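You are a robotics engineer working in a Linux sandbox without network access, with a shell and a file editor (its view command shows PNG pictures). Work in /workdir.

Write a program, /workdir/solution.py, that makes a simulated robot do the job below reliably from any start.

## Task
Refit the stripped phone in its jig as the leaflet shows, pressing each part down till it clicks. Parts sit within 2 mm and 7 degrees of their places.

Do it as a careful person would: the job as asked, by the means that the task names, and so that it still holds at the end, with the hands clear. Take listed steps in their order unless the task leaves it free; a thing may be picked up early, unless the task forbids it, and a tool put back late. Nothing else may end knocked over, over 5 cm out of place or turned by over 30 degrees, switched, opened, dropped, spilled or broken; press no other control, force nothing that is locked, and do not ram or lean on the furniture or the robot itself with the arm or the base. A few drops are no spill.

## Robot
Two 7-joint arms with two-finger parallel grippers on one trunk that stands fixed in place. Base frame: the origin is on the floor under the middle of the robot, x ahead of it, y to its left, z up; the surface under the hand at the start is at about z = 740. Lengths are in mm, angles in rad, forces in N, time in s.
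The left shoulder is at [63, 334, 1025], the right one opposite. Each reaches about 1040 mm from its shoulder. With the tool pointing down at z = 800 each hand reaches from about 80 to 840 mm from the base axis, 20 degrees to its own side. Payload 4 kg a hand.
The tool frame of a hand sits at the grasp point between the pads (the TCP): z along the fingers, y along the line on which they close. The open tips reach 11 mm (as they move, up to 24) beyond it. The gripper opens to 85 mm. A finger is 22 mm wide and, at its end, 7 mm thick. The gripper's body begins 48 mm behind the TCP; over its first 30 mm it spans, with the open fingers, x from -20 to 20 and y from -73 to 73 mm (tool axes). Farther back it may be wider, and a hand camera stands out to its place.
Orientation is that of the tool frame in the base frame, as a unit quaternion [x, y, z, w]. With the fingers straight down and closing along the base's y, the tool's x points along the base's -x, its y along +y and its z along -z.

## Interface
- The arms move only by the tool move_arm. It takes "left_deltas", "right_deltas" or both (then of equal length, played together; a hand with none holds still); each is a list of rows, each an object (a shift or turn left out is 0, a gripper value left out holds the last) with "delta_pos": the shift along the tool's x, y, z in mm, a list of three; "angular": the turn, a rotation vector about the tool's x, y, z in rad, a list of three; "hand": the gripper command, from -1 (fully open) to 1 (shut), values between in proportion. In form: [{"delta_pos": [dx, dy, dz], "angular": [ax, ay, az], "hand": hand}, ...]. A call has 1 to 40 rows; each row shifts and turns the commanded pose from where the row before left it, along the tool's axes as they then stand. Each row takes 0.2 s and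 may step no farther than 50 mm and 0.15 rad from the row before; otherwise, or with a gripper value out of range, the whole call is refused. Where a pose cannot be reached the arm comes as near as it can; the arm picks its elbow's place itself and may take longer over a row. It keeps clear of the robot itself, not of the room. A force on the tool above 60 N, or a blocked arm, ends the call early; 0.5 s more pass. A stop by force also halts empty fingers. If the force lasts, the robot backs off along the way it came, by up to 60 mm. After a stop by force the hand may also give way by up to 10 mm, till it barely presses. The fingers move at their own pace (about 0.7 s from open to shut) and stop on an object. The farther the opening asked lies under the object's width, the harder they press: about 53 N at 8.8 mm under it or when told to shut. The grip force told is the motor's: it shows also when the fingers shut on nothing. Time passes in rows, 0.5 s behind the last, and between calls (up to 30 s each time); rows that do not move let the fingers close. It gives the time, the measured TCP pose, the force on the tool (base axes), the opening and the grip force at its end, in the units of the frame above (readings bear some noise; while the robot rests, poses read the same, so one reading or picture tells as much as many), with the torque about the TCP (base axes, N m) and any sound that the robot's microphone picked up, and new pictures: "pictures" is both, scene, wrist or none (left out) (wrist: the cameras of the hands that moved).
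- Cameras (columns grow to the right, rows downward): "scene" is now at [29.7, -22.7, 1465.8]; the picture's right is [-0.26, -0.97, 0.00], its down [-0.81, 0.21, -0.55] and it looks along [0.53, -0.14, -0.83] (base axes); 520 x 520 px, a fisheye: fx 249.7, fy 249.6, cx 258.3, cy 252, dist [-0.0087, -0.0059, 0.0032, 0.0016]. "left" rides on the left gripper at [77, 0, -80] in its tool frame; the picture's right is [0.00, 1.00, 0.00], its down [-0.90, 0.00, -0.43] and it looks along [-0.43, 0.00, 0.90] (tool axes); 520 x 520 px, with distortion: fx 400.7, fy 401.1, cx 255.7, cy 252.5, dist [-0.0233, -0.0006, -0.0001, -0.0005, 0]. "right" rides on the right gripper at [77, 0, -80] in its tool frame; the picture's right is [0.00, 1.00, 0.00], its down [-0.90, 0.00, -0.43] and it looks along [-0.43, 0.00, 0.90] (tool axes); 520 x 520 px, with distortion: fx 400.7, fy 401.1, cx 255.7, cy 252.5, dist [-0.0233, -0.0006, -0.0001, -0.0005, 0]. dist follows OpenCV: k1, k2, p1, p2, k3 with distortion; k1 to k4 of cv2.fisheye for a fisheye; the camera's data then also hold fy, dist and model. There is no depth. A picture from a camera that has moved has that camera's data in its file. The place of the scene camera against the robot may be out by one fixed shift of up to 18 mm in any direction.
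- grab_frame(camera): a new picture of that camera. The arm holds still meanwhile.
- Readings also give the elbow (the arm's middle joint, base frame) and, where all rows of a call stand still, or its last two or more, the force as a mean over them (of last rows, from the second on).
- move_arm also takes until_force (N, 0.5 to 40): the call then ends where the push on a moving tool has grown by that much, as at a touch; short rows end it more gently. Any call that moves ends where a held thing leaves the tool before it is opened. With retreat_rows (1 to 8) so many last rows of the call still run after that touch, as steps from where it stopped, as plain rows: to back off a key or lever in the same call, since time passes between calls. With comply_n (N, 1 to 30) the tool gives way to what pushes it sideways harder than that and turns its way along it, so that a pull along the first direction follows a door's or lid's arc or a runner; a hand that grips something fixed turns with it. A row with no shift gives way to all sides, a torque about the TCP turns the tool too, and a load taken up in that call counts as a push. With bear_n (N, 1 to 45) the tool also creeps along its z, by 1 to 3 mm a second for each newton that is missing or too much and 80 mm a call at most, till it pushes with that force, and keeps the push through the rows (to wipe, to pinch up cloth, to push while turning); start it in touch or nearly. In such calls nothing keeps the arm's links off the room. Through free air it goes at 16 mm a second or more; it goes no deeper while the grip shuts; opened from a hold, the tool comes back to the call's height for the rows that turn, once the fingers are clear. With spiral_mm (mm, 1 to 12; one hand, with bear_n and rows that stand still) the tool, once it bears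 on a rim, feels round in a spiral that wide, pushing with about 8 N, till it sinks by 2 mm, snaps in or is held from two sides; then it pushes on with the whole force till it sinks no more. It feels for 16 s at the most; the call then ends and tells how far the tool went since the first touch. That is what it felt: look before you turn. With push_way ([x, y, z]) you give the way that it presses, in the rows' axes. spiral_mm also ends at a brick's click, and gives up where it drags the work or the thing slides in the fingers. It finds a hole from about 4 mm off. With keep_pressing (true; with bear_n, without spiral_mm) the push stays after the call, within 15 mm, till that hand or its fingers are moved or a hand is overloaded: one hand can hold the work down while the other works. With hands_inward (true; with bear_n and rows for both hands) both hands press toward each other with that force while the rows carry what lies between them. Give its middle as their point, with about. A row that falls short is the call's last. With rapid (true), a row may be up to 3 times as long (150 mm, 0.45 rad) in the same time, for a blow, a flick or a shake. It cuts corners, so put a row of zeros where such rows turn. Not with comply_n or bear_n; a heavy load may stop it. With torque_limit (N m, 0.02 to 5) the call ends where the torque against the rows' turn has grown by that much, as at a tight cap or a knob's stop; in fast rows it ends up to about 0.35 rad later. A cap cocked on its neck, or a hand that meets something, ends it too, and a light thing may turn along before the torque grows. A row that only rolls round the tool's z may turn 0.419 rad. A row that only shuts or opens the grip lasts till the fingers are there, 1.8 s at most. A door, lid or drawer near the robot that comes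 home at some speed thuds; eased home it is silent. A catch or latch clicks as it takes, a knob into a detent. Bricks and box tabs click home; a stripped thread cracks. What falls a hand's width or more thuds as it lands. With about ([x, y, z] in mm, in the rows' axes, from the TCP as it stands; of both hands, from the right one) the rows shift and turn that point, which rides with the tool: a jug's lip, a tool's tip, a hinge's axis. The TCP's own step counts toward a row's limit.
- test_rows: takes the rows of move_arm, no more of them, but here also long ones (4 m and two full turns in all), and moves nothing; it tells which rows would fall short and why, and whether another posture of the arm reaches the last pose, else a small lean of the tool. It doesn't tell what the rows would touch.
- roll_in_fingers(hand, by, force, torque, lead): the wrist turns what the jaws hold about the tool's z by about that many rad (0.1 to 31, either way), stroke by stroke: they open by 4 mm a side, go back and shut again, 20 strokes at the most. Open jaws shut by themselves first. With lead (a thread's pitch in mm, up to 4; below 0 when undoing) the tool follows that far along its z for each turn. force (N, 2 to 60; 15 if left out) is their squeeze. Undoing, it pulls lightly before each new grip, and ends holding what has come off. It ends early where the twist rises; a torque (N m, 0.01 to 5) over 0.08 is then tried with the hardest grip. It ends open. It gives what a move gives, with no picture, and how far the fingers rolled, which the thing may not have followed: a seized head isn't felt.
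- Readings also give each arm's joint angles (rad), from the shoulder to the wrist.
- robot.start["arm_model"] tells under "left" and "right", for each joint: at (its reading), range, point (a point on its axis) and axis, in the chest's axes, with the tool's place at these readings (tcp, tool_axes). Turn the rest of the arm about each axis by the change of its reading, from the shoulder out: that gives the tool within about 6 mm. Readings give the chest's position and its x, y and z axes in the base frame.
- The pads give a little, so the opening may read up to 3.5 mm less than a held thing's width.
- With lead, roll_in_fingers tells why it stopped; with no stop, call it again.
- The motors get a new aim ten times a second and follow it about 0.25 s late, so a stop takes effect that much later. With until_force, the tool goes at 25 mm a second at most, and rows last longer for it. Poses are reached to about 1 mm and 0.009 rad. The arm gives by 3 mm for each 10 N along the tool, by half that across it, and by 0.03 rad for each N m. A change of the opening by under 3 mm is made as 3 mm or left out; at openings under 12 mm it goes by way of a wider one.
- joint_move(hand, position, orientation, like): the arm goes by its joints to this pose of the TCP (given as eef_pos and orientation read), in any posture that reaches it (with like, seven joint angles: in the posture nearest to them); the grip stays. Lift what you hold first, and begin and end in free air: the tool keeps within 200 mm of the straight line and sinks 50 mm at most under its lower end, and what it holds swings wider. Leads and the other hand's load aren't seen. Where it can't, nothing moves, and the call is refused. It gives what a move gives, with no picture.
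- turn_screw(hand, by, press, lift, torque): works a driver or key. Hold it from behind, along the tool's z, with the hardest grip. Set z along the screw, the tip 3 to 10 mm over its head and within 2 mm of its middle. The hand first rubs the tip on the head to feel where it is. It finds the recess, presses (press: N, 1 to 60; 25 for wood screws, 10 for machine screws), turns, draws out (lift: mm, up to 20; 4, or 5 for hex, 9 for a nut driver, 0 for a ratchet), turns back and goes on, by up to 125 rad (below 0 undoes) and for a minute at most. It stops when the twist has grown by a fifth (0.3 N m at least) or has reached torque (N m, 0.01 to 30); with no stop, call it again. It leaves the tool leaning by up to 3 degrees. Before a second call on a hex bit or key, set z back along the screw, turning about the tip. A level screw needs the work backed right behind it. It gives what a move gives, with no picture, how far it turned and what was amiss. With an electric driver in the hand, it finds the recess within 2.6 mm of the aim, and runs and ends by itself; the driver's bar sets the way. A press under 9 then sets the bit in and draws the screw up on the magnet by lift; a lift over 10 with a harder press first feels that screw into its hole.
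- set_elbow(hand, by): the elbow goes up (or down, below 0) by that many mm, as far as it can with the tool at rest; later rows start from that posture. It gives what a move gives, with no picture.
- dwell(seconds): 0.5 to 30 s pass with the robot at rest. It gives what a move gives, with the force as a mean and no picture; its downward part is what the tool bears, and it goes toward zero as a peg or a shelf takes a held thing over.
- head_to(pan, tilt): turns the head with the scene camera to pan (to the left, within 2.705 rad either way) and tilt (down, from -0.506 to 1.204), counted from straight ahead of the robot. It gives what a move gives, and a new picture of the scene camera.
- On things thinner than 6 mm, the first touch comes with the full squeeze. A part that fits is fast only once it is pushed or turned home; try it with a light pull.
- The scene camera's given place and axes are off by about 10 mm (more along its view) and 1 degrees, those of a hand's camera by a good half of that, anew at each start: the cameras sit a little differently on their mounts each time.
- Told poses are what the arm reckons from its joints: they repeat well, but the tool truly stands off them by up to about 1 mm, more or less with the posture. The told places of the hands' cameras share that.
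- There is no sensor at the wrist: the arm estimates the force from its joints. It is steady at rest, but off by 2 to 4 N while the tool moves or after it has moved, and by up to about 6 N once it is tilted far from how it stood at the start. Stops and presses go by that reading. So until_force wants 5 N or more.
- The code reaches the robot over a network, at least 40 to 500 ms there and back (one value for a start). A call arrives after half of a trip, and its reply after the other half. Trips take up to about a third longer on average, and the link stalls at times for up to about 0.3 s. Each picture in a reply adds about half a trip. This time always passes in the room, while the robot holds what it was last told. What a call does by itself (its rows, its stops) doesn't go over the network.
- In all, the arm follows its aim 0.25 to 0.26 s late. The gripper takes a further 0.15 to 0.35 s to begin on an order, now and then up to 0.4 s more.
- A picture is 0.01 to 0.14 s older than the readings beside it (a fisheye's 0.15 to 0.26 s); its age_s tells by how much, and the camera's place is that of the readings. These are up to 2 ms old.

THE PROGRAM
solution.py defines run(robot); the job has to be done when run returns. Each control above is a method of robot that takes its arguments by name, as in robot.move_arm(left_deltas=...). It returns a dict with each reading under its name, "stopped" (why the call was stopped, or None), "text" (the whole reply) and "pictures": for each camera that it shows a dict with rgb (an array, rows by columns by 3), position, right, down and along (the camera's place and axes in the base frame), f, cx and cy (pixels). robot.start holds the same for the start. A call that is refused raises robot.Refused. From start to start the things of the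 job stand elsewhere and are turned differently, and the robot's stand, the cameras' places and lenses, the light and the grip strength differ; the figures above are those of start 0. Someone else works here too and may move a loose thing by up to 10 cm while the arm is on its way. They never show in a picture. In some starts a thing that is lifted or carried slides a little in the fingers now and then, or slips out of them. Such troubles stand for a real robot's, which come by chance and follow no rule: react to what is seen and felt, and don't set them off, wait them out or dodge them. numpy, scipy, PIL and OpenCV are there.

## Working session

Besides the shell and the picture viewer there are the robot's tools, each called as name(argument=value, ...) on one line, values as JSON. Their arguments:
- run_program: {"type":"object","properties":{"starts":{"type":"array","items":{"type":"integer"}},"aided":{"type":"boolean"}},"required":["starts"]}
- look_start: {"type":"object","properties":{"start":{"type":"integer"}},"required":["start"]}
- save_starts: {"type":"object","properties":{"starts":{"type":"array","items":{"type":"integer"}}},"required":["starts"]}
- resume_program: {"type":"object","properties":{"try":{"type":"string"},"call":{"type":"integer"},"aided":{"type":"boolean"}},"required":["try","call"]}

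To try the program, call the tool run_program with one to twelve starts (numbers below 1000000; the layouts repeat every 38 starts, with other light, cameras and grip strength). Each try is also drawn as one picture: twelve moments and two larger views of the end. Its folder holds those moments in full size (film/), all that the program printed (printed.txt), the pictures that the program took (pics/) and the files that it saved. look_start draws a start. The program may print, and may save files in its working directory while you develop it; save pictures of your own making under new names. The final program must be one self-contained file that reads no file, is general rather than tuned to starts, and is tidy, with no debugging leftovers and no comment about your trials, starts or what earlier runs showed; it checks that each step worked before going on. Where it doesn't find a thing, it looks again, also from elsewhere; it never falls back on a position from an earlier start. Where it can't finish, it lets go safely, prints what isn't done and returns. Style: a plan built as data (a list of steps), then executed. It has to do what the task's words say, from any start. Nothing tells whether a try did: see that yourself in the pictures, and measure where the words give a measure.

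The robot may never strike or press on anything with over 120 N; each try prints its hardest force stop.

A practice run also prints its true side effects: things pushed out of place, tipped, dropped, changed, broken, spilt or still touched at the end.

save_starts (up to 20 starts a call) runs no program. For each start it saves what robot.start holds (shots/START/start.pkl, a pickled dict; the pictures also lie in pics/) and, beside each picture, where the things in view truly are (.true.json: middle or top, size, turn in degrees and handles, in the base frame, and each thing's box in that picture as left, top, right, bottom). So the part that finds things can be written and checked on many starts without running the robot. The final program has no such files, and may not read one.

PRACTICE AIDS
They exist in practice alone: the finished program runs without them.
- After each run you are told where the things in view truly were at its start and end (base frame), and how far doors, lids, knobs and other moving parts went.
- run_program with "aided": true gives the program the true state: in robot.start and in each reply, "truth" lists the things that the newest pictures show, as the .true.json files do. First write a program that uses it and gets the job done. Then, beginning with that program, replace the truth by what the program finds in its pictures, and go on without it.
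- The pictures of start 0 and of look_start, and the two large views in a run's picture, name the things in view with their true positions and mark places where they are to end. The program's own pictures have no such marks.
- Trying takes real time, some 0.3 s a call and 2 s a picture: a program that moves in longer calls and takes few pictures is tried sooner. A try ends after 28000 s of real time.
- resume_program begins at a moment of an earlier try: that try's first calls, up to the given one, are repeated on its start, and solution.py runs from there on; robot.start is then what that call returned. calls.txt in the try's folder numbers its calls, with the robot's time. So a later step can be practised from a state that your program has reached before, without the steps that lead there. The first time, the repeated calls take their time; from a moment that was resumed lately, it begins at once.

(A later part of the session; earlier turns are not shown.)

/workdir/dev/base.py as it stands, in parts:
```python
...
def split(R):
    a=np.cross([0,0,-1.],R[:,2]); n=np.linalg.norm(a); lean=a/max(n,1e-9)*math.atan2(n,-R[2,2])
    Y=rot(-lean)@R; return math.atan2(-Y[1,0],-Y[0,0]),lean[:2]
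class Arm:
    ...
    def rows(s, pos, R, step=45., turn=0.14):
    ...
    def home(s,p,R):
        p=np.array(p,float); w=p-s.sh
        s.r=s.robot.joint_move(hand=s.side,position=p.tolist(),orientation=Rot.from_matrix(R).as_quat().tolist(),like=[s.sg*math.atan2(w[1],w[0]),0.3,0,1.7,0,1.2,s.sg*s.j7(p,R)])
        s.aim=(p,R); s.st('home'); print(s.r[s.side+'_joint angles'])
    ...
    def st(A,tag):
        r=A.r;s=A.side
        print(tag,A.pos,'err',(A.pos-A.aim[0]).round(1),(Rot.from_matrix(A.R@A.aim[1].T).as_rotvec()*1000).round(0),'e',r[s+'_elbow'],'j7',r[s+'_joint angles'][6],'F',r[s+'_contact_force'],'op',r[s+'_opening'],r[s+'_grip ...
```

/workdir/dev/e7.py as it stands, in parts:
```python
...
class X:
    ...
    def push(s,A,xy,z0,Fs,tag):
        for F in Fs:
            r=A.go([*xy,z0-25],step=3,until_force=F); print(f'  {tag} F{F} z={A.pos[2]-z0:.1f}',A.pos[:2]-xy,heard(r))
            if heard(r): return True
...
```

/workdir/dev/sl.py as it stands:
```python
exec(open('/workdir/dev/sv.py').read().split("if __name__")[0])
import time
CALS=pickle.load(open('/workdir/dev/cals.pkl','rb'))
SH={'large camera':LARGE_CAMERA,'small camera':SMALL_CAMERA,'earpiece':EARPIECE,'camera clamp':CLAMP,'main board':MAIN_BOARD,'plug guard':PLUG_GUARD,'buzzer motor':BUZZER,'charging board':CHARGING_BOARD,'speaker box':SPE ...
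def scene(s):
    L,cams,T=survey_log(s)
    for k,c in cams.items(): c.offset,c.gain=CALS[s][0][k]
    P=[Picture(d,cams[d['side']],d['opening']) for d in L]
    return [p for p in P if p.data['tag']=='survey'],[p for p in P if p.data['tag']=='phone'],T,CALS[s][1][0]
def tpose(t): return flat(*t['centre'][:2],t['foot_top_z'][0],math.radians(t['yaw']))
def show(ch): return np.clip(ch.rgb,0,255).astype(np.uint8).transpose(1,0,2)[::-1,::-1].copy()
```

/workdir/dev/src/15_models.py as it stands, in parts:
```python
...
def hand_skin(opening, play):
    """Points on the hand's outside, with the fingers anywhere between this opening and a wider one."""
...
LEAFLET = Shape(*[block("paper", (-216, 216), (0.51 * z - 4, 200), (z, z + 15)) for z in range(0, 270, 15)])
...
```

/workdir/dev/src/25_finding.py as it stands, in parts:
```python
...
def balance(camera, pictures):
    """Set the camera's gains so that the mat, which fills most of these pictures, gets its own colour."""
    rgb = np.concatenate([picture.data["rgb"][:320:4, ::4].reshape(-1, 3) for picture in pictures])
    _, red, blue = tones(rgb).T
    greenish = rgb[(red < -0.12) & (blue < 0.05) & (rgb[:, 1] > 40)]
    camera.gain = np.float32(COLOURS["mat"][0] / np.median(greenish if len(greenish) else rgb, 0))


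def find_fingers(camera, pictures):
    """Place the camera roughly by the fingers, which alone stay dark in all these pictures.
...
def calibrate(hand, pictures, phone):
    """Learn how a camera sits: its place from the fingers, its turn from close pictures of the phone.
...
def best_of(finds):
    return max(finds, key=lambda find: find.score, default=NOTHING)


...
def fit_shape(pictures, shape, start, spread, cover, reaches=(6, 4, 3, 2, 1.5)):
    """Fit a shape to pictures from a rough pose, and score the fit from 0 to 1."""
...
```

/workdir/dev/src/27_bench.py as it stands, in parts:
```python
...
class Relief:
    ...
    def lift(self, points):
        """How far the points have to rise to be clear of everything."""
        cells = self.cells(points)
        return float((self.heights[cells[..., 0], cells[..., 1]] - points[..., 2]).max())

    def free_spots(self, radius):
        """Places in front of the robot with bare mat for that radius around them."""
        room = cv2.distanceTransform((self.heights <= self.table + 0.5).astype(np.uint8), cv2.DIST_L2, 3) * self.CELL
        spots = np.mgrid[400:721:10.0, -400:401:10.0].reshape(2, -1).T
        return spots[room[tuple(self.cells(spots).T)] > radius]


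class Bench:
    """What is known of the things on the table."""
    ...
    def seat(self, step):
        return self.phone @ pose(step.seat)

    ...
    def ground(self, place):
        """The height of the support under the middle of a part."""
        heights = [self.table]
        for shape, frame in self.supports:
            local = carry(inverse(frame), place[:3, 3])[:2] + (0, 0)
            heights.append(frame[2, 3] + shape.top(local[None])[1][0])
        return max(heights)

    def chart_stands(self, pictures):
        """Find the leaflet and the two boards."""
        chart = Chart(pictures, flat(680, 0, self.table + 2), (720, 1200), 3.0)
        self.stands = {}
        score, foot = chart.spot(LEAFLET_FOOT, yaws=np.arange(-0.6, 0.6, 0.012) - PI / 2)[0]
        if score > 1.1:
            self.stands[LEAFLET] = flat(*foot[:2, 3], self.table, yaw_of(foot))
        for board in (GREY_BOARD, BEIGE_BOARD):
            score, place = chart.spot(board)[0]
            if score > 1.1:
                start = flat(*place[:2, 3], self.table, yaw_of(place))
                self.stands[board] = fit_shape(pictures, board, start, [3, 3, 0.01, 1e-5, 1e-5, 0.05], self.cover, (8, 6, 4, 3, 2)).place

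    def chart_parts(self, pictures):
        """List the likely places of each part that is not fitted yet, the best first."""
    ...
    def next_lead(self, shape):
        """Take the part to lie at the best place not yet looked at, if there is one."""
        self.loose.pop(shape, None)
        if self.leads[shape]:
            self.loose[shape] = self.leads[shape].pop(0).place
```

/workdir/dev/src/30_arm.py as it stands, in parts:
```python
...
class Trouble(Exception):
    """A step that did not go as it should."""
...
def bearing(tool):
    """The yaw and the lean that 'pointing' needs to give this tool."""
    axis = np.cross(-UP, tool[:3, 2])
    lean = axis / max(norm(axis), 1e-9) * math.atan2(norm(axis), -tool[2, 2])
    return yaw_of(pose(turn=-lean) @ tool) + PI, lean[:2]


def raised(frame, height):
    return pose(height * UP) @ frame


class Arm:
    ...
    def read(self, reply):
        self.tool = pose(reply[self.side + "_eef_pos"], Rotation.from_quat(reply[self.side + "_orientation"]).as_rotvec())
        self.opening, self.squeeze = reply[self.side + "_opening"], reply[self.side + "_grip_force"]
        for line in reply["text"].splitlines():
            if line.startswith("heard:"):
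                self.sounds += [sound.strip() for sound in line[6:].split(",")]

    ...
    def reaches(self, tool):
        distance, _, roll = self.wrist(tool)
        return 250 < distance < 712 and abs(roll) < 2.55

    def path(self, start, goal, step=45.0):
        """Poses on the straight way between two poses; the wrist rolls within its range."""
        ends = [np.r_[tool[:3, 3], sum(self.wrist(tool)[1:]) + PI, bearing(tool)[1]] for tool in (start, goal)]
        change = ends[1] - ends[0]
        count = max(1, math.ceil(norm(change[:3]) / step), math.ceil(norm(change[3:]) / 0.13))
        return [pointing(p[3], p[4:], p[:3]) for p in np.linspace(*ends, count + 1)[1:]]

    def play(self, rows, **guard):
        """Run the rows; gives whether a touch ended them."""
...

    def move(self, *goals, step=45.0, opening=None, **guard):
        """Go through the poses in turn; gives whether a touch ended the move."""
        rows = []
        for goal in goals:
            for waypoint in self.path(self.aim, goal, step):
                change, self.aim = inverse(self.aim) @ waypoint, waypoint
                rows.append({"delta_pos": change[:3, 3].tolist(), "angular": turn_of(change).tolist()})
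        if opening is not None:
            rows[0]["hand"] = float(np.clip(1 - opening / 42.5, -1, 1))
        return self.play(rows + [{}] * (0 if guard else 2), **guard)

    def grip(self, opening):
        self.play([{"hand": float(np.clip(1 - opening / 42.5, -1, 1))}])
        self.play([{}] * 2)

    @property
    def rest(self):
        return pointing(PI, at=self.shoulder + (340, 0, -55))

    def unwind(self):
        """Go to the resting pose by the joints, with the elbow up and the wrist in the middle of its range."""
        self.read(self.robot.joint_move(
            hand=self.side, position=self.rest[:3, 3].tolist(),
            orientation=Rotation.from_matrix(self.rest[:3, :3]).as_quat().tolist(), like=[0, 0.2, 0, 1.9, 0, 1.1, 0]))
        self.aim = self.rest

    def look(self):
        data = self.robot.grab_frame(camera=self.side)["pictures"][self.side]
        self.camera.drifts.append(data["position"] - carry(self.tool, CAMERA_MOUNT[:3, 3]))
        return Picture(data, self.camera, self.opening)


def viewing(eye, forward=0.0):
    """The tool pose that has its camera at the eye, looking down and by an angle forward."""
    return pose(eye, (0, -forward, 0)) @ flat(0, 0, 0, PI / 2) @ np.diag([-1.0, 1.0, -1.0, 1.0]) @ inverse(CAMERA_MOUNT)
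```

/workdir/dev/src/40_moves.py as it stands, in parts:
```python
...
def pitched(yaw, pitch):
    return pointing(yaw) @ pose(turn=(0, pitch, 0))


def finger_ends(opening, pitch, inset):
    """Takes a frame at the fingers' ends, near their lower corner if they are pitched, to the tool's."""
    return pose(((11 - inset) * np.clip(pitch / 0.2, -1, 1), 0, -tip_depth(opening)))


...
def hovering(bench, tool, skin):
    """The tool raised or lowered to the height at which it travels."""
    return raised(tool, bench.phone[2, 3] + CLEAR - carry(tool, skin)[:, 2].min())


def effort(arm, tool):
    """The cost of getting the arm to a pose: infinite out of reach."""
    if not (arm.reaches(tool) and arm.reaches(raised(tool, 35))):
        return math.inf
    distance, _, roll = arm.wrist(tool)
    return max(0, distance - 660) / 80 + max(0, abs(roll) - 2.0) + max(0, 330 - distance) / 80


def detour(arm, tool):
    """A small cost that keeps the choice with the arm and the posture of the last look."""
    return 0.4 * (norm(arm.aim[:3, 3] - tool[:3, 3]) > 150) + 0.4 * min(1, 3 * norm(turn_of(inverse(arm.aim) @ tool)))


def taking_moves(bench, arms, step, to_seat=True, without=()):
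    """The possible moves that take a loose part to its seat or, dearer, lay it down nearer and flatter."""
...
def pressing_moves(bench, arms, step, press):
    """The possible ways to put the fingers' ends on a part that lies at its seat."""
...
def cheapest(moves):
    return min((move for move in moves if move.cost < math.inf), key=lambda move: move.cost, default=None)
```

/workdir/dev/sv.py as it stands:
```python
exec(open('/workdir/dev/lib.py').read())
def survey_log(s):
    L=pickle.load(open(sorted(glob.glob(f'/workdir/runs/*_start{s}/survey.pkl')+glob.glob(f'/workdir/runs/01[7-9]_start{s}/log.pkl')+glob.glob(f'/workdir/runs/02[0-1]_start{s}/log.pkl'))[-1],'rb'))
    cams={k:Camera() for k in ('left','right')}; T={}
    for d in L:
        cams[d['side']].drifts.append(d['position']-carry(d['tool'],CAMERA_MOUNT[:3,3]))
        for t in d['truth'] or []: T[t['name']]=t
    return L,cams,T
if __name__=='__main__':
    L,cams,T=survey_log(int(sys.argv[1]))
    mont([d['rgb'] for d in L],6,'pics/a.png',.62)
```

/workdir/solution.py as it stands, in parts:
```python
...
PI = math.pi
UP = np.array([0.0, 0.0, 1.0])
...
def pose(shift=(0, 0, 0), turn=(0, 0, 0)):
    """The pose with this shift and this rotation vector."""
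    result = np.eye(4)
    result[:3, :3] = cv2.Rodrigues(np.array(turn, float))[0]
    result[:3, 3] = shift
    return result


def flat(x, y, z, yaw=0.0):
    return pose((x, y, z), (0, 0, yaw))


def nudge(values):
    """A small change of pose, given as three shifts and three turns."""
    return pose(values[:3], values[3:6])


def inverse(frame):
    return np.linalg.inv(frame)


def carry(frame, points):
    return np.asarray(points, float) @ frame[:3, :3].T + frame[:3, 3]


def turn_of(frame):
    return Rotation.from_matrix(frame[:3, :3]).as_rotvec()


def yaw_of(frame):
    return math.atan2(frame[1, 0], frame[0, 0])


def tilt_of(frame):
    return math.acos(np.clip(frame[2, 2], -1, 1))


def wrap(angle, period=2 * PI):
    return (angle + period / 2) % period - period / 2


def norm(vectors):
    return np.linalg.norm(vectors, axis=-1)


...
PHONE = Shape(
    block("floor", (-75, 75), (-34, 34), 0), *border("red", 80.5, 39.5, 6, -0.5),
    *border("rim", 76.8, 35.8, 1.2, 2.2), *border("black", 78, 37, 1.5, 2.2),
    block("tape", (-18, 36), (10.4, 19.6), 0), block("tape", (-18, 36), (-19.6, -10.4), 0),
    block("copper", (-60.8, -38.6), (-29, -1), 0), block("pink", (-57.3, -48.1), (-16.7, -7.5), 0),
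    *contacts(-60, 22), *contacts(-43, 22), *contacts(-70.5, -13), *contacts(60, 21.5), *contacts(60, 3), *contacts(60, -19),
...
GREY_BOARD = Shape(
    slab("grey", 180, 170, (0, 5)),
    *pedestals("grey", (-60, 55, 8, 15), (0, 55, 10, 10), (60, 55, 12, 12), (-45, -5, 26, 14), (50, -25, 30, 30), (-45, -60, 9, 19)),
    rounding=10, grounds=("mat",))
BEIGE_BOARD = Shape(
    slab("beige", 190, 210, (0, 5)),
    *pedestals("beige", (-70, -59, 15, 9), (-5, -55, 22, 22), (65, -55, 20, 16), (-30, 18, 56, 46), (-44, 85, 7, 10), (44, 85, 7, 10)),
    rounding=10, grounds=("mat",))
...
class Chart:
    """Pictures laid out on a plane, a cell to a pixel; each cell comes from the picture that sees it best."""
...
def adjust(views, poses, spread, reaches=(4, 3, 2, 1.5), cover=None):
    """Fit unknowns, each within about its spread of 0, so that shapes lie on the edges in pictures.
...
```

```bash
cd /workdir; python3 - <<'E'
p='dev/src/30_arm.py'; s=open(p).read()
s=s.replace('''        return self.play(rows + [{}] * (0 if guard else 2), **guard)

    def grip(self, opening):
        self.play([{"hand": float(np.clip(1 - opening / 42.5, -1, 1))}])
        self.play([{}] * 2)
''','''        touched = self.play(rows + [{}] * (0 if guard else 2), **guard)
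        if not guard:
            miss = inverse(self.aim) @ self.tool
            self.aim = self.aim @ pose(0.4 * miss[:3, 3], 0.4 * turn_of(miss))
        return touched

    def settle(self, goal, within=0.5):
        """Go to a pose, and anew from a little higher while the arm comes to rest beside it."""
        self.move(goal, step=15)
        for _ in range(3):
            if norm((self.tool - goal)[:2, 3]) < within:
                break
            self.move(raised(goal, 4))
            self.move(goal)

    def lower(self, goal, force):
        """Go slowly toward a pose till the push has grown by the force; gives whether it did."""
        return self.move(goal, step=3, until_force=force)

    def grip(self, opening):
        self.play([{"hand": float(np.clip(1 - opening / 42.5, -1, 1))}])
        self.play([{}] * 2)
''')
s=s.replace('''    def move(self, *goals, step=45.0, opening=None, **guard):''','''    def move(self, *goals, step=45.0, **guard):''')
s=s.replace('''        if opening is not None:
            rows[0]["hand"] = float(np.clip(1 - opening / 42.5, -1, 1))
''','')
open(p,'w').write(s)
E
cat > dev/src/50_work.py <<'E'
# ---------------------------------------------------------------- the work

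class Unfinished(Exception):
    """A step that cannot be done."""


class Fitter:
    def __init__(self, robot):
        self.arms = [Arm(robot, side) for side in ("right", "left")]
        self.bench, self.active, self.surveys = None, None, 0
        self.load = np.zeros((0, 3))

    # ------------------------------------------------------------ getting about

    def skin(self, arm):
        return np.r_[hand_skin(round(min(arm.opening, 85)), 0), self.load]

    def use(self, arm):
        """Make room for an arm: the other one goes to rest."""
        if self.active not in (None, arm):
            self.travel(self.active, self.active.rest)
        self.active = arm

    def rise(self, arm):
        clear = hovering(self.bench, arm.aim, self.skin(arm))
        if clear[2, 3] > arm.aim[2, 3] + 3:
            arm.move(clear, step=12)

    def travel(self, arm, goal):
        """Go to a pose in the clear, by a way nearer to the robot where the straight one is not free."""
        step = 25 if len(self.load) else 45
        if self.bench is None:
            arm.move(goal, step=step)
            return
        self.rise(arm)
        relief, skin = self.bench.relief(), self.skin(arm)
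        for back, up in ((0, 0), (0, 20), (60, 20), (120, 30), (200, 40), (280, 60)):
            limit = max(arm.aim[0, 3], goal[0, 3]) - back
            stops = [pose((min(0, limit - end[0, 3]), 0, up)) @ end for end in (arm.aim, goal) if up] + [goal]
            ways = [tool for start, end in zip([arm.aim] + stops, stops) for tool in arm.path(start, end, 12)]
            if all(relief.lift(carry(tool, skin)) < -1 for tool in ways):
                for stop in stops:
                    arm.move(stop, step=step)
                return
        raise Trouble("there is no free way")

    # ------------------------------------------------------------ looking

    def scan(self, arm):
        """Pictures of the arm's half of the table, from other places each time."""
        self.use(arm)
        if arm.opening < 80:
            arm.grip(85)
        pictures, shift = [], (0, 1, -1)[self.surveys % 3]
        for column, side in enumerate((400, 200, 0)):
            for x, forward in ((500, -0.3), (600, 0), (680, 0.35))[::(-1) ** column]:
                view = viewing((x - 35 * abs(shift), -arm.sign * (side + 60 * shift), 990), forward)
                self.travel(arm, view)
                pictures.append(arm.look())
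        return pictures

    def begin(self):
        """Look over the table, calibrate both hand cameras and chart what lies there."""
        for arm in self.arms:
            arm.unwind()
        for _ in range(3):
            scans = {arm: self.scan(arm) for arm in self.arms}
            self.surveys += 1
            hands = {}
            for arm, pictures in scans.items():
                balance(arm.camera, pictures)
                hands[arm] = find_fingers(arm.camera, pictures)
            pictures = sum(scans.values(), [])
            score, rough = Chart(pictures, flat(630, 0, 760), (500, 700), 3.0).spot(PHONE)[0]
            fits = []
            for arm in self.arms[::-1] if score > 0.9 else []:
                self.use(arm)
                close = []
                for offset in ((0, 45, 200), (0, -45, 200), (-10, 0, 145)):
                    self.travel(arm, viewing(rough[:3, 3] + offset))
                    close.append(arm.look())
                fits.append(calibrate(hands[arm], close, rough))
            if fits and all(share > 0.45 for _, share in fits):
                self.bench = Bench(flat(*(fits[0][0] + fits[1][0])[:3, 3] / 2, yaw_of(fits[0][0] + fits[1][0])))
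                self.bench.chart_stands(pictures)
                self.bench.chart_parts(pictures)
                return
        raise Unfinished("the phone is not to be seen")

    def survey(self):
        pictures = [picture for arm in sorted(self.arms, key=lambda arm: arm is not self.active) for picture in self.scan(arm)]
        self.surveys += 1
        self.bench.chart_stands(pictures)
        self.bench.chart_parts(pictures)

    def inspect(self, step, arm, tool, opening):
        """Measure a part and its neighbours in two pictures from over a tool pose; gives whether it is there."""
        self.use(arm)
        self.rise(arm)
        if abs(arm.opening - opening) > 3:
            arm.grip(opening)
        skin, relief = self.skin(arm), self.bench.relief()
        over = hovering(self.bench, tool, skin)
        over = raised(over, max(0, relief.lift(carry(over, skin)) + 4))
        ahead = flat(0, 0, 0, yaw_of(over))[:3, :3]
        others = [pose(ahead @ shift) @ over for shift in ((-50, 0, 0), (-30, 35, 10), (-30, -35, 10), (0, 45, 15),
                                                           (0, -45, 15), (35, 0, 20), (0, 0, 40))]
        others = [other for other in others if arm.reaches(other) and relief.lift(carry(other, skin)) < -3]
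        pictures = []
        for view in others[:1] + [over]:
            self.travel(arm, view)
            pictures.append(arm.look())
        return self.bench.observe(step.shape, pictures)

    # ------------------------------------------------------------ deciding

    def choose(self, step):
        """The best next move for a part: press it, take it, or first take away what is in the way."""
        bench = self.bench
        if bench.is_set_in(step):
            return cheapest(pressing_moves(bench, self.arms, step, step.presses[0]))
        move = cheapest(taking_moves(bench, self.arms, step))
        for other in PLAN:
            if move is None and other is not step and other.shape in bench.loose:
                near = norm((bench.loose[other.shape] - bench.loose[step.shape])[:2, 3]) < 110
                if near and cheapest(taking_moves(bench, self.arms, step, without=[other.shape])):
                    move = cheapest(taking_moves(bench, self.arms, other, to_seat=False))
        return move

    def plain_view(self, step):
        """An arm and a tool pose from which to look at a part for which there is no move yet."""
        place, relief = self.bench.loose[step.shape], self.bench.relief()
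        views = []
        for arm, yaw, pitch, up in product(self.arms, np.arange(12) * PI / 6, PITCHES[:7], (30, 60)):
            tool = pose(place[:3, 3] + up * UP) @ pitched(yaw, pitch) @ finger_ends(45, 0, 0)
            if relief.lift(carry(tool, hand_skin(45, 0))) < -3:
                views.append(Move(effort(arm, tool) + detour(arm, tool) + pitch + up / 100, step, "look", arm,
                                  Grasp(0, step.grips[0], 45 - step.grips[0].width, tool, None), pitch))
        return cheapest(views)

    def fit(self, step):
        """Bring one part to its seat and press it home, looking anew before each move."""
        bench, searches = self.bench, 0
        for _ in range(20):
            try:
                if step.shape not in bench.loose:
                    searches += 1
                    if searches > 3:
                        break
                    self.survey()
                    continue
                move = self.choose(step) or self.plain_view(step)
                if move is None or not self.inspect(move.step, move.arm, move.grasp.tool, move.grasp.grip.width + move.grasp.play):
                    bench.next_lead((move.step if move else step).shape)
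                    continue
                final = self.choose(step)
                if final is None or final.step is not move.step or final.arm is not move.arm:
                    continue
                change = inverse(move.grasp.tool) @ final.grasp.tool
                if norm(turn_of(change)) > 0.35 or norm(change[:3, 3]) > 25:
                    continue
                if final.goal != "press":
                    self.transfer(final)
                elif self.press(step):
                    del bench.loose[step.shape]
                    bench.fitted.append(step)
                    return
            except Trouble as trouble:
                print(f"{step.name}: {trouble}")
                self.let_go()
        raise Unfinished(f"the {step.name} could not be fitted")

    # ------------------------------------------------------------ handling

    def check_hold(self, arm, grip):
        if arm.squeeze < 5 or abs(arm.opening - grip.width) > 3.6:
            raise Trouble("the part is not in the fingers")

    def transfer(self, move):
        """Pick a part up and put it where the move says."""
        arm, grasp, shape = move.arm, move.grasp, move.step.shape
        place, opening = grasp.tool @ grasp.held, grasp.grip.width + grasp.play
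        if abs(arm.opening - opening) > 1.5:
            arm.grip(opening)
        self.travel(arm, hovering(self.bench, grasp.tool, self.skin(arm)))
        arm.settle(raised(grasp.tool, 9), 0.1 * grasp.play + 0.1)
        if arm.lower(grasp.tool, 7):
            if arm.tool[2, 3] > grasp.tool[2, 3] + 2:
                raise Trouble("something is in the way of the fingers")
        arm.grip(grasp.grip.width - 4)
        self.check_hold(arm, grasp.grip)
        slip = (inverse(arm.tool) @ place)[:3, 3] - grasp.held[:3, 3]
        held = pose(slip * (1, 0, 1)) @ grasp.held
        arm.sounds.clear()
        self.load = carry(held, shape.solids.skin(4))
        del self.bench.loose[shape]
        try:
            self.rise(arm)
            self.check_hold(arm, grasp.grip)
            if move.goal == "seat":
                held = self.set_in(move, held)
            else:
                self.lay_aside(move, held)
            self.check_hold(arm, grasp.grip)
        finally:
            self.bench.loose[shape] = arm.tool @ held
        arm.grip(grasp.grip.width + 4)
        self.load = self.load[:0]
        self.rise(arm)

    def set_in(self, move, held):
        """Measure the held part against the phone and lower it into its pocket; gives its pose in the tool."""
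        arm, step, bench = move.arm, move.step, self.bench
        self.travel(arm, hovering(bench, bench.seat(step) @ inverse(held), self.skin(arm)))
        self.check_hold(arm, move.grasp.grip)
        held = bench.observe_held(step.shape, held, arm.look())
        goal = raised(bench.seat(step), PROUD) @ inverse(held)
        arm.settle(raised(goal, 6))
        for _ in range(3):
            arm.lower(raised(goal, -6), 8)
            if norm((arm.tool - goal)[:2, 3]) < 0.6:
                break
            arm.settle(raised(goal, 6))
        return held

    def lay_aside(self, move, held):
        """Lay the held part on bare mat, where both arms reach it."""
        arm, shape, relief = move.arm, move.step.shape, self.bench.relief()
        spots = relief.free_spots(shape.size.max() / 2 + 24)
        spots = spots[np.argsort(norm(spots - (510, 0)) + 0.3 * norm(spots - arm.tool[:2, 3]))]
        for spot in spots[:200]:
            options = []
            for yaw in np.arange(8) * PI / 4:
                tool = pitched(yaw, move.pitch)
                tool = pose((*(spot - carry(tool @ held, (0, 0, shape.height / 2))[:2]), 0)) @ tool
                tool = raised(tool, self.bench.table - carry(tool, self.skin(arm))[:, 2].min())
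                if relief.lift(carry(tool, hand_skin(move.grasp.grip.width, 9))) < 1.5:
                    options.append((effort(arm, tool) + 0.2 * abs(wrap(yaw - bearing(arm.aim)[0])), yaw, tool))
            if options and min(options)[0] < math.inf:
                tool = min(options)[2]
                self.travel(arm, hovering(self.bench, tool, self.skin(arm)))
                arm.move(raised(tool, 7), step=12)
                arm.lower(raised(tool, -5), 6)
                return
        raise Trouble("there is no room to lay the part down")

    def press(self, step):
        """Press a part that lies in its pocket, harder by degrees; gives whether it has clicked home."""
        for press in step.presses:
            move = cheapest(pressing_moves(self.bench, [self.active], step, press))
            if move is None:
                continue
            arm, tool = move.arm, move.grasp.tool
            self.rise(arm)
            arm.grip(press.opening)
            self.travel(arm, hovering(self.bench, tool, self.skin(arm)))
            for force in (12, 24, 40):
                arm.lower(raised(tool, -28), force)
                if arm.sounds[-1:] == ["snap"]:
                    break
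            self.rise(arm)
            if arm.sounds[-1:] == ["snap"]:
                return True
        return False

    def let_go(self):
        """Set down whatever the working hand holds, and rise clear."""
        arm = self.active
        if len(self.load) and arm.squeeze > 5:
            arm.lower(raised(arm.aim, -60), 6)
        if arm.squeeze > 5 or len(self.load):
            arm.grip(min(85, arm.opening + 8))
        self.load = self.load[:0]
        if self.bench:
            self.rise(arm)


def run(robot):
    fitter, left_to_do = Fitter(robot), list(PLAN)
    try:
        fitter.begin()
        for step in PLAN:
            fitter.fit(step)
            left_to_do.remove(step)
            print(f"{step.name}: clicked home")
    except (Unfinished, Trouble, robot.Refused) as reason:
        print(f"Stopped: {reason}. Not fitted: {', '.join(step.name for step in left_to_do)}.")
    try:
        if fitter.active:
            fitter.let_go()
            fitter.travel(fitter.active, fitter.active.rest)
    except (Trouble, robot.Refused) as reason:
        print(f"The hand could not be taken back to its rest: {reason}.")
E
cat >> dev/src/27_bench.py <<'E'

    def is_set_in(self, step):
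        """Whether a loose part lies so near to its seat that a press takes it home."""
        offset = inverse(self.seat(step)) @ self.loose[step.shape]
        swing = abs(wrap(yaw_of(offset), 2 * PI / step.shape.symmetry)) * step.shape.size.max() / 2
        return norm(offset[:2, 3]) < 1.3 and swing < 1.3 and tilt_of(offset) < 0.25

    def track_phone(self, pictures, cover):
        """Measure the phone, which has some play in its jig, by its own edges and those of the fitted parts."""
        things = [(PHONE, np.eye(4))] + [(step.shape, pose(step.seat)) for step in self.fitted]
        views = [(picture, shape) for picture in pictures for shape, _ in things]
        frames = [inverse(picture.frame) @ self.phone for picture in pictures]
        values, shares = adjust(views, lambda values: [frame @ nudge(values) @ seat for frame in frames for _, seat in things],
                                [1.5, 1.5, 1, 0.002, 0.002, 0.015], (6, 4, 3, 2, 1.5), cover)
        if shares.max() > 0.3:
            place = self.phone @ nudge(values)
            self.phone = flat(*place[:3, 3], yaw_of(place))

    def observe(self, shape, pictures):
        """Measure a loose part and its neighbours in close pictures; gives whether the part is there."""
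        guess = self.loose[shape]
        if norm((guess - self.phone)[:2, 3]) < 90:
            self.track_phone(pictures, self.cover)
        score, place = measure(pictures, shape, guess, self.cover)
        if score < 0.35 or carry(place, (0, 0, shape.height / 2))[2] < self.ground(place):
            return False
        self.loose[shape] = place
        for other, where in list(self.loose.items()):
            if other is not shape and norm((where - place)[:2, 3]) < other.size.max() / 2 + 50:
                score, where = fit_shape(pictures, other, where, [2, 2, 1, 0.02, 0.02, 0.05], self.cover)
                if score > 0.4:
                    self.loose[other] = where
        return True

    def observe_held(self, shape, held, picture):
        """Measure how a part sits in the fingers, and the phone under it; gives the part's pose in the tool."""
        tool = picture.frame @ picture.camera.fingers
        expected, size = tool @ held, shape.size.max() + 24
        chart = Chart([picture], expected @ pose(shape.face * UP), (size, size), max(0.5, size / 100))
        starts = [expected, chart.spot(shape, yaws=[0.0])[0][1]]
        score, place = best_of(fit_shape([picture], shape, start, [1, 1, 0.15, 0.02, 0.02, 0.05], self.cover) for start in starts)
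        if score < 0.3:
            raise Trouble("the part does not sit in the fingers as it should")
        self.track_phone([picture], self.cover + [(shape, place)])
        return inverse(tool) @ place
E
cat > dev/dbg.py <<'E'


# ================================================================ development wrapper
import pickle, time
np.set_printoptions(precision=2, suppress=True, linewidth=200)
TRUE={'small camera':'small camera','large camera':'large camera','buzzer':'buzzer motor','earpiece':'earpiece','main board':'main board','camera clamp':'camera clamp','speaker':'speaker box','charging board':'charging board','battery':'flat battery pack','ribbon':'ribbon link','plug guard':'plug guard'}
STEP={s.shape:s for s in PLAN}; G={'n':0,'T':{},'log':[],'pic':0}
def say(*a): print(f"[{G['n']}]",*a)
def P(p): return f"({p[0,3]:.1f},{p[1,3]:.1f},{p[2,3]:.1f} y{math.degrees(yaw_of(p)):.1f} t{math.degrees(tilt_of(p)):.0f})"
def TT(shape):
    t=G['T'].get(TRUE[STEP[shape].name]); return '' if not t else f"true({t['centre'][0]:.0f},{t['centre'][1]:.0f},{t['foot_top_z'][0]:.0f} y{t['yaw']:.0f} t{t['tilt']:.0f})"
def REL(b,shape,p):
    o=inverse(b.seat(STEP[shape]))@p
    return f"rel({o[0,3]:.2f},{o[1,3]:.2f},{o[2,3]:.2f} y{math.degrees(wrap(yaw_of(o),2*PI/shape.symmetry)):.1f} t{math.degrees(tilt_of(o)):.1f})" if norm(o[:2,3])<25 else ''
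class Spy:
    def __init__(s,r): s.r=r; s.start=r.start; s.Refused=r.Refused; s.note(r.start)
    def note(s,r):
        for t in r.get('truth') or []: G['T'][t['name']]=t
    def __getattr__(s,n):
        def f(**k):
            r=getattr(s.r,n)(**k); G['n']+=1; s.note(r); h=[l for l in r['text'].split('\n') if l.startswith('heard') or 'reach' in l]
            if h or (r.get('stopped') and 'until_force' not in k): say('   ',n,h,r.get('stopped'))
            G['last']=r; return r
        return f
def wrap_method(cls,name,after):
    old=getattr(cls,name)
    def new(*a,**k):
        r=old(*a,**k); after(r,*a,**k); return r
    setattr(cls,name,new)
def state(b): return dict(phone=b.phone,table=b.table,loose={STEP[k].name:v for k,v in b.loose.items()},fitted=[s.name for s in b.fitted],stands={['GREY_BOARD','BEIGE_BOARD','LEAFLET'][[GREY_BOARD,BEIGE_BOARD,LEAFLET].index(k)]:v for k,v in b.stands.items()})
def rec(kind,b,pics,**k): G['log'].append(dict(kind=kind,n=G['n'],state=state(b),truth=dict(G['T']),pics=[(p.data,p.camera.offset,p.camera.gain,list(p.camera.drifts[:12]),p.opening) for p in pics],**k))
_measure=measure
def measure(pictures,shape,guess,cover):
    r=_measure(pictures,shape,guess,cover); say('  measure',STEP[shape].name,f'{r.score:.2f}',P(r.place),TT(shape),REL(G['F'].bench,shape,r.place)); return r
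_obs=Bench.observe
def _o(b,shape,pics): rec('observe',b,pics,name=STEP[shape].name); return _obs(b,shape,pics)
Bench.observe=_o
_oh=Bench.observe_held
def _h(b,shape,held,pic):
    rec('held',b,[pic],name=STEP[shape].name,held=held); r=_oh(b,shape,held,pic); d=r@inverse(held)
    say('  held shift',r[:3,3]-held[:3,3],'turn',np.degrees(turn_of(d)).round(1),'phone',P(b.phone),TT(shape)); return r
Bench.observe_held=_h
_cp=Bench.chart_parts
def _c(b,pics):
    rec('survey',b,pics); _cp(b,pics)
    for k,v in b.loose.items(): say('  chart',STEP[k].name,P(v),TT(k),[round(l.score,2) for l in b.leads[k]])
Bench.chart_parts=_c
def _show(m): return 'none' if m is None else f"{m.step.name} {m.goal} {m.arm.side} cost {m.cost:.2f} play {m.grasp.play} w {m.grasp.grip.width} lean {norm(bearing(m.grasp.tool)[1]):.2f} put {m.pitch} at {m.grasp.tool[:3,3].round(1)} yaw {wrap(bearing(m.grasp.tool)[0]):.2f}"
wrap_method(Fitter,'choose',lambda r,f,s:say(' choose',_show(r)))
wrap_method(Arm,'lower',lambda r,a,g,force:say(f'    lower F{force}',r,'miss',(a.tool-g)[:3,3],'z %.1f'%a.tool[2,3],'F',G['last'][a.side+'_contact_force']))
wrap_method(Fitter,'check_hold',lambda r,f,a,g:None)
_grip=Arm.grip
def _g(a,o):
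    _grip(a,o)
    if a.squeeze>3 and o>0: say(f'    grip {o:.1f} -> {a.opening} {a.squeeze}N z {a.tool[2,3]:.1f}')
Arm.grip=_g
_init=Fitter.__init__
def _i(f,r): _init(f,r); G['F']=f
Fitter.__init__=_i
wrap_method(Fitter,'begin',lambda r,f:pickle.dump((state(f.bench),[(a.camera.offset,a.camera.gain,a.camera.drifts[:12]) for a in f.arms]),open('begin.pkl','wb')))
_run=run
def run(robot):
    try: _run(Spy(robot))
    finally: pickle.dump(G['log'],open('log.pkl','wb')); say('time',G['last'].get('time'))
E
cat > dev/build.sh <<'E'
#!/bin/bash
# build.sh [extra files]: concatenates the sources into solution.py
cd /workdir; python3 - "$@" <<'P'
import glob,sys
parts=[open(f).read().rstrip('\n') for f in sorted(glob.glob('dev/src/*.py'))+sys.argv[1:]]
open('solution.py','w').write('\n\n\n'.join(p.lstrip('\n') for p in parts)+'\n')
P
python3 -c "import ast;ast.parse(open('/workdir/solution.py').read())"; wc -l solution.py
E
chmod +x dev/build.sh
cat > dev/t_plan.py <<'E'
exec(open('/workdir/dev/sl.py').read())
NAME={v:k for k,v in SH.items()}
class FakeRobot:
    start={'chest position':[0,0,1024.7],'text':''}
    for k in ('left','right'): start.update({k+'_eef_pos':[400,330 if k=='left' else -330,970],k+'_orientation':[1,0,0,0],k+'_opening':85,k+'_grip_force':0})
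def truth_bench(s):
    L,c,T=survey_log(s); b=Bench(flat(*T['stripped phone']['centre'][:2],760,-PI/2))
    b.stands={SH[n]:tpose(T[n]) for n in ('grey module board','beige module board')}; b.stands[LEAFLET]=tpose(T['refit leaflet'])@pose((0,-96.5,0))
    b.loose={st.shape:tpose(T[NAME[st.shape]]) for st in PLAN}; return b,T
def work(s):
    b,T=truth_bench(s); f=Fitter(FakeRobot); f.bench=b; o=[]; t0=time.time()
    for st in PLAN:
        if T[NAME[st.shape]]['tilt']<3:
            m=f.choose(st)
            if m is None: o.append(f'{st.name}: NONE')
            elif m.goal!='seat' or m.cost>2.5: o.append(f'{st.name}: {m.step.name if m.step is not st else ""} {m.goal} {m.arm.side[0]} {m.cost:.1f} lean {norm(bearing(m.grasp.tool)[1]):.2f} p{m.grasp.play}')
        if cheapest(pressing_moves(b,f.arms,st,st.presses[0])) is None: o.append(st.name+' NOPRESS')
        del b.loose[st.shape]; b.fitted.append(st)
    return f'{s} {time.time()-t0:.0f}s '+' | '.join(o)
if __name__=='__main__':
    from multiprocessing import Pool
    cv2.setNumThreads(1)
    for l in Pool(2).imap(work,[int(a) for a in sys.argv[1:]] or range(38)): print(l)
E
time python3 dev/t_plan.py
```

```text
0 9s charging board: NONE
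1 7s small camera:  seat l 4.1 lean 0.00 p5 | earpiece:  seat l 2.9 lean 0.10 p9
2 8s charging board:  seat r 2.5 lean 0.00 p9
3 8s charging board:  seat l 4.8 lean 0.10 p9 | plug guard: NONE
4 8s small camera:  seat l 4.0 lean 0.20 p9 | ribbon:  seat r 3.0 lean 0.20 p9 | plug guard:  seat l 5.4 lean 0.50 p9
5 8s buzzer:  seat r 3.3 lean 0.10 p9 | main board: NONE
6 8s charging board: ribbon aside r 5.4 lean 0.00 p9
7 8s charging board: NONE
8 8s charging board:  seat r 3.4 lean 0.00 p9
9 8s large camera:  seat l 2.9 lean 0.20 p9 | buzzer:  seat r 4.4 lean 0.35 p9 | charging board:  seat r 3.6 lean 0.00 p9
10 7s charging board:  seat r 3.1 lean 0.00 p9
11 7s charging board:  seat r 2.7 lean 0.00 p9 | plug guard:  seat l 3.3 lean 0.10 p9
12 8s main board: NONE
13 7s large camera:  seat l 2.7 lean 0.10 p9 | buzzer:  seat r 2.9 lean 0.00 p9 | earpiece: NONE | charging board: ribbon aside r 5.4 lean 0.00 p9
14 8s buzzer:  seat r 2.8 lean 0.10 p9 | plug guard: NONE
15 7s small camera:  aside l 5.4 lean 0.00 p9 | large camera:  aside l 5.1 lean 0.00 p9 | earpiece: NONE | camera clamp:  aside l 5.3 lean 0.00 p9 | charging board:  seat r 2.7 lean 0.00 p9 | ribbon: NONE | plug guard:  seat r 4.8 lean 0.35 p9
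16 7s main board:  seat r 3.1 lean 0.00 p9
17 7s small camera:  seat r 3.3 lean 0.10 p9 | large camera:  seat l 2.6 lean 0.10 p9 | camera clamp:  seat r 2.7 lean 0.10 p9 | charging board:  seat r 3.8 lean 0.00 p9
18 8s charging board:  seat r 3.4 lean 0.00 p9
19 7s plug guard:  seat r 4.1 lean 0.35 p9
20 8s small camera:  seat l 5.1 lean 0.35 p9 | main board: NONE | charging board:  seat r 3.0 lean 0.00 p9
21 8s charging board:  seat l 2.6 lean 0.00 p9 | battery:  seat r 4.7 lean 0.20 p9 | ribbon: NONE
22 8s small camera:  seat l 3.8 lean 0.20 p9 | charging board: NONE
23 7s small camera:  seat l 3.9 lean 0.20 p9
24 8s charging board:  seat r 3.4 lean 0.00 p9
25 8s small camera:  seat l 2.8 lean 0.10 p9 | charging board:  seat l 2.8 lean 0.00 p9
26 8s charging board: NONE | ribbon:  seat r 2.5 lean 0.10 p9
27 8s buzzer:  seat r 2.9 lean 0.00 p5 | earpiece:  seat l 3.1 lean 0.20 p9
28 8s 
29 8s buzzer:  seat r 3.5 lean 0.20 p9 | earpiece:  seat r 2.9 lean 0.20 p9 | plug guard:  seat l 3.5 lean 0.20 p9
30 8s small camera:  seat r 5.4 lean 0.35 p9 | main board: NONE | ribbon:  seat r 2.5 lean 0.00 p9
31 8s small camera:  seat l 4.8 lean 0.35 p9 | buzzer: ribbon aside r 6.0 lean 0.00 p9 | main board: NONE | charging board:  seat r 2.8 lean 0.00 p9 | ribbon:  seat r 2.9 lean 0.00 p9
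32 7s small camera:  seat l 5.1 lean 0.35 p9 | main board: NONE | charging board:  seat r 2.7 lean 0.00 p9
33 7s small camera:  seat l 2.7 lean 0.00 p9 | buzzer:  seat l 4.0 lean 0.20 p9 | charging board:  seat r 3.0 lean 0.00 p9 | ribbon: NONE
34 7s small camera:  seat l 3.0 lean 0.10 p9 | charging board:  seat r 3.0 lean 0.00 p9
35 7s small camera:  seat l 3.9 lean 0.20 p9 | ribbon:  aside r 7.0 lean 0.10 p9
36 9s charging board:  seat r 2.9 lean 0.00 p9
37 8s charging board:  seat r 3.2 lean 0.00 p9
real	2m28.867s
user	4m50.714s
sys	0m2.537s
```

```bash
cd /workdir; dev/build.sh dev/dbg.py
```

```text
1423 solution.py
```

run_program(starts=[36], aided=true)

```text
start 36: the program ran to its end; ended at 455 s after 282 calls; force stops 0; side effects: none; picture: runs/021_start36/film.png
truly, at the start (base frame, mm): large camera middle [664.0, 216.0, 755.0], turned -85.0 degrees; small camera middle [579.0, 146.0, 743.0], turned 36.0 degrees; earpiece middle [709.0, 81.0, 742.0], turned 176.0 degrees; camera clamp middle [596.0, 316.0, 755.0], turned -85.0 degrees; main board middle [421.0, 62.0, 742.0], turned -87.0 degrees; plug guard middle [537.0, 52.0, 743.0], turned 97.0 degrees; buzzer motor middle [517.0, 112.0, 742.0], turned -5.0 degrees; charging board middle [528.0, -57.0, 742.0], turned 135.0 degrees; speaker box middle [476.0, -311.0, 755.0], turned -117.0 degrees; flat battery pack middle [584.0, -259.0, 754.0], turned -117.0 degrees; ribbon link middle [631.0, -316.0, 754.0], turned -117.0 degrees; beige module board middle [555.0, -278.0, 746.0], turned -117.0 degrees; stripped phone middle [626.0, -5.0, 762.0], turned -90.0 degrees; grey module board middle [605.0, 272.0, 746.0], turned -85.0 degrees
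truly, at the end (base frame, mm): large camera middle [648.0, 55.0, 764.0], turned -90.0 degrees; small camera middle [648.0, 38.0, 763.0], turned 1.0 degrees; earpiece middle [613.0, 66.0, 763.0], turned 91.0 degrees; camera clamp middle [648.0, 47.0, 765.0], turned -90.0 degrees; main board middle [611.0, 40.0, 762.0], turned -90.0 degrees; plug guard middle [537.0, 52.0, 743.0], turned 97.0 degrees; buzzer motor middle [629.0, -65.0, 763.0], turned -89.0 degrees; charging board middle [528.0, -57.0, 742.0], turned 135.0 degrees; speaker box middle [648.0, -65.0, 764.0], turned -90.0 degrees; flat battery pack middle [584.0, -259.0, 754.0], turned -117.0 degrees; ribbon link middle [631.0, -316.0, 754.0], turned -117.0 degrees; stripped phone middle [626.0, -5.0, 762.0], turned -90.0 degrees; refit leaflet middle [872.0, -1.0, 873.0], turned -97.0 degrees; beige module board middle [555.0, -278.0, 746.0], turned -117.0 degrees; grey module board middle [605.0, 272.0, 746.0], turned -85.0 degrees
 8.65 play 9 w 23.8 lean 0.65 put 0.8 at [635.  -96.5 795. ] yaw 1.57
speaker: there is no free way
[282]  choose speaker aside right cost 8.65 play 9 w 23.8 lean 0.65 put 0.8 at [635.  -96.5 795. ] yaw 1.57
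speaker: there is no free way
[282]  choose speaker aside right cost 8.65 play 9 w 23.8 lean 0.65 put 0.8 at [635.  -96.5 795. ] yaw 1.57
speaker: there is no free way
[282]  choose speaker aside right cost 8.65 play 9 w 23.8 lean 0.65 put 0.8 at [635.  -96.5 795. ] yaw 1.57
speaker: there is no free way
[282]  choose speaker aside right cost 8.65 play 9 w 23.8 lean 0.65 put 0.8 at [635.  -96.5 795. ] yaw 1.57
speaker: there is no free way
[282]  choose speaker aside right cost 8.65 play 9 w 23.8 lean 0.65 put 0.8 at [635.  -96.5 795. ] yaw 1.57
speaker: there is no free way
[282]  choose speaker aside right cost 8.65 play 9 w 23.8 lean 0.65 put 0.8 at [635.  -96.5 795. ] yaw 1.57
speaker: there is no free way
[282]  choose speaker aside right cost 8.65 play 9 w 23.8 lean 0.65 put 0.8 at [635.  -96.5 795. ] yaw 1.57
speaker: there is no free way
[282]  choose speaker aside right cost 8.65 play 9 w 23.8 lean 0.65 put 0.8 at [635.  -96.5 795. ] yaw 1.57
speaker: there is no free way
[282]  choose speaker aside right cost 8.65 play 9 w 23.8 lean 0.65 put 0.8 at [635.  -96.5 795. ] yaw 1.57
speaker: there is no free way
[282]  choose speaker aside right cost 8.65 play 9 w 23.8 lean 0.65 put 0.8 at [635.  -96.5 795. ] yaw 1.57
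speaker: there is no free way
[282]  choose speaker aside right cost 8.65 play 9 w 23.8 lean 0.65 put 0.8 at [635.  -96.5 795. ] yaw 1.57
speaker: there is no free way
[282]  choose speaker aside right cost 8.65 play 9 w 23.8 lean 0.65 put 0.8 at [635.  -96.5 795. ] yaw 1.57
speaker: there is no free way
[282]  choose speaker aside right cost 8.65 play 9 w 23.8 lean 0.65 put 0.8 at [635.  -96.5 795. ] yaw 1.57
speaker: there is no free way
[282]  choose speaker aside right cost 8.65 play 9 w 23.8 lean 0.65 put 0.8 at [635.  -96.5 795. ] yaw 1.57
speaker: there is no free way
[282]  choose speaker aside right cost 8.65 play 9 w 23.8 lean 0.65 put 0.8 at [635.  -96.5 795. ] yaw 1.57
speaker: there is no free way
[282]  choose speaker aside right cost 8.65 play 9 w 23.8 lean 0.65 put 0.8 at [635.  -96.5 795. ] yaw 1.57
speaker: there is no free way
Stopped: the speaker could not be fitted. Not fitted: speaker, charging board, battery, ribbon, plug guard.
The hand could not be taken back to its rest: there is no free way.
[282] time None
```

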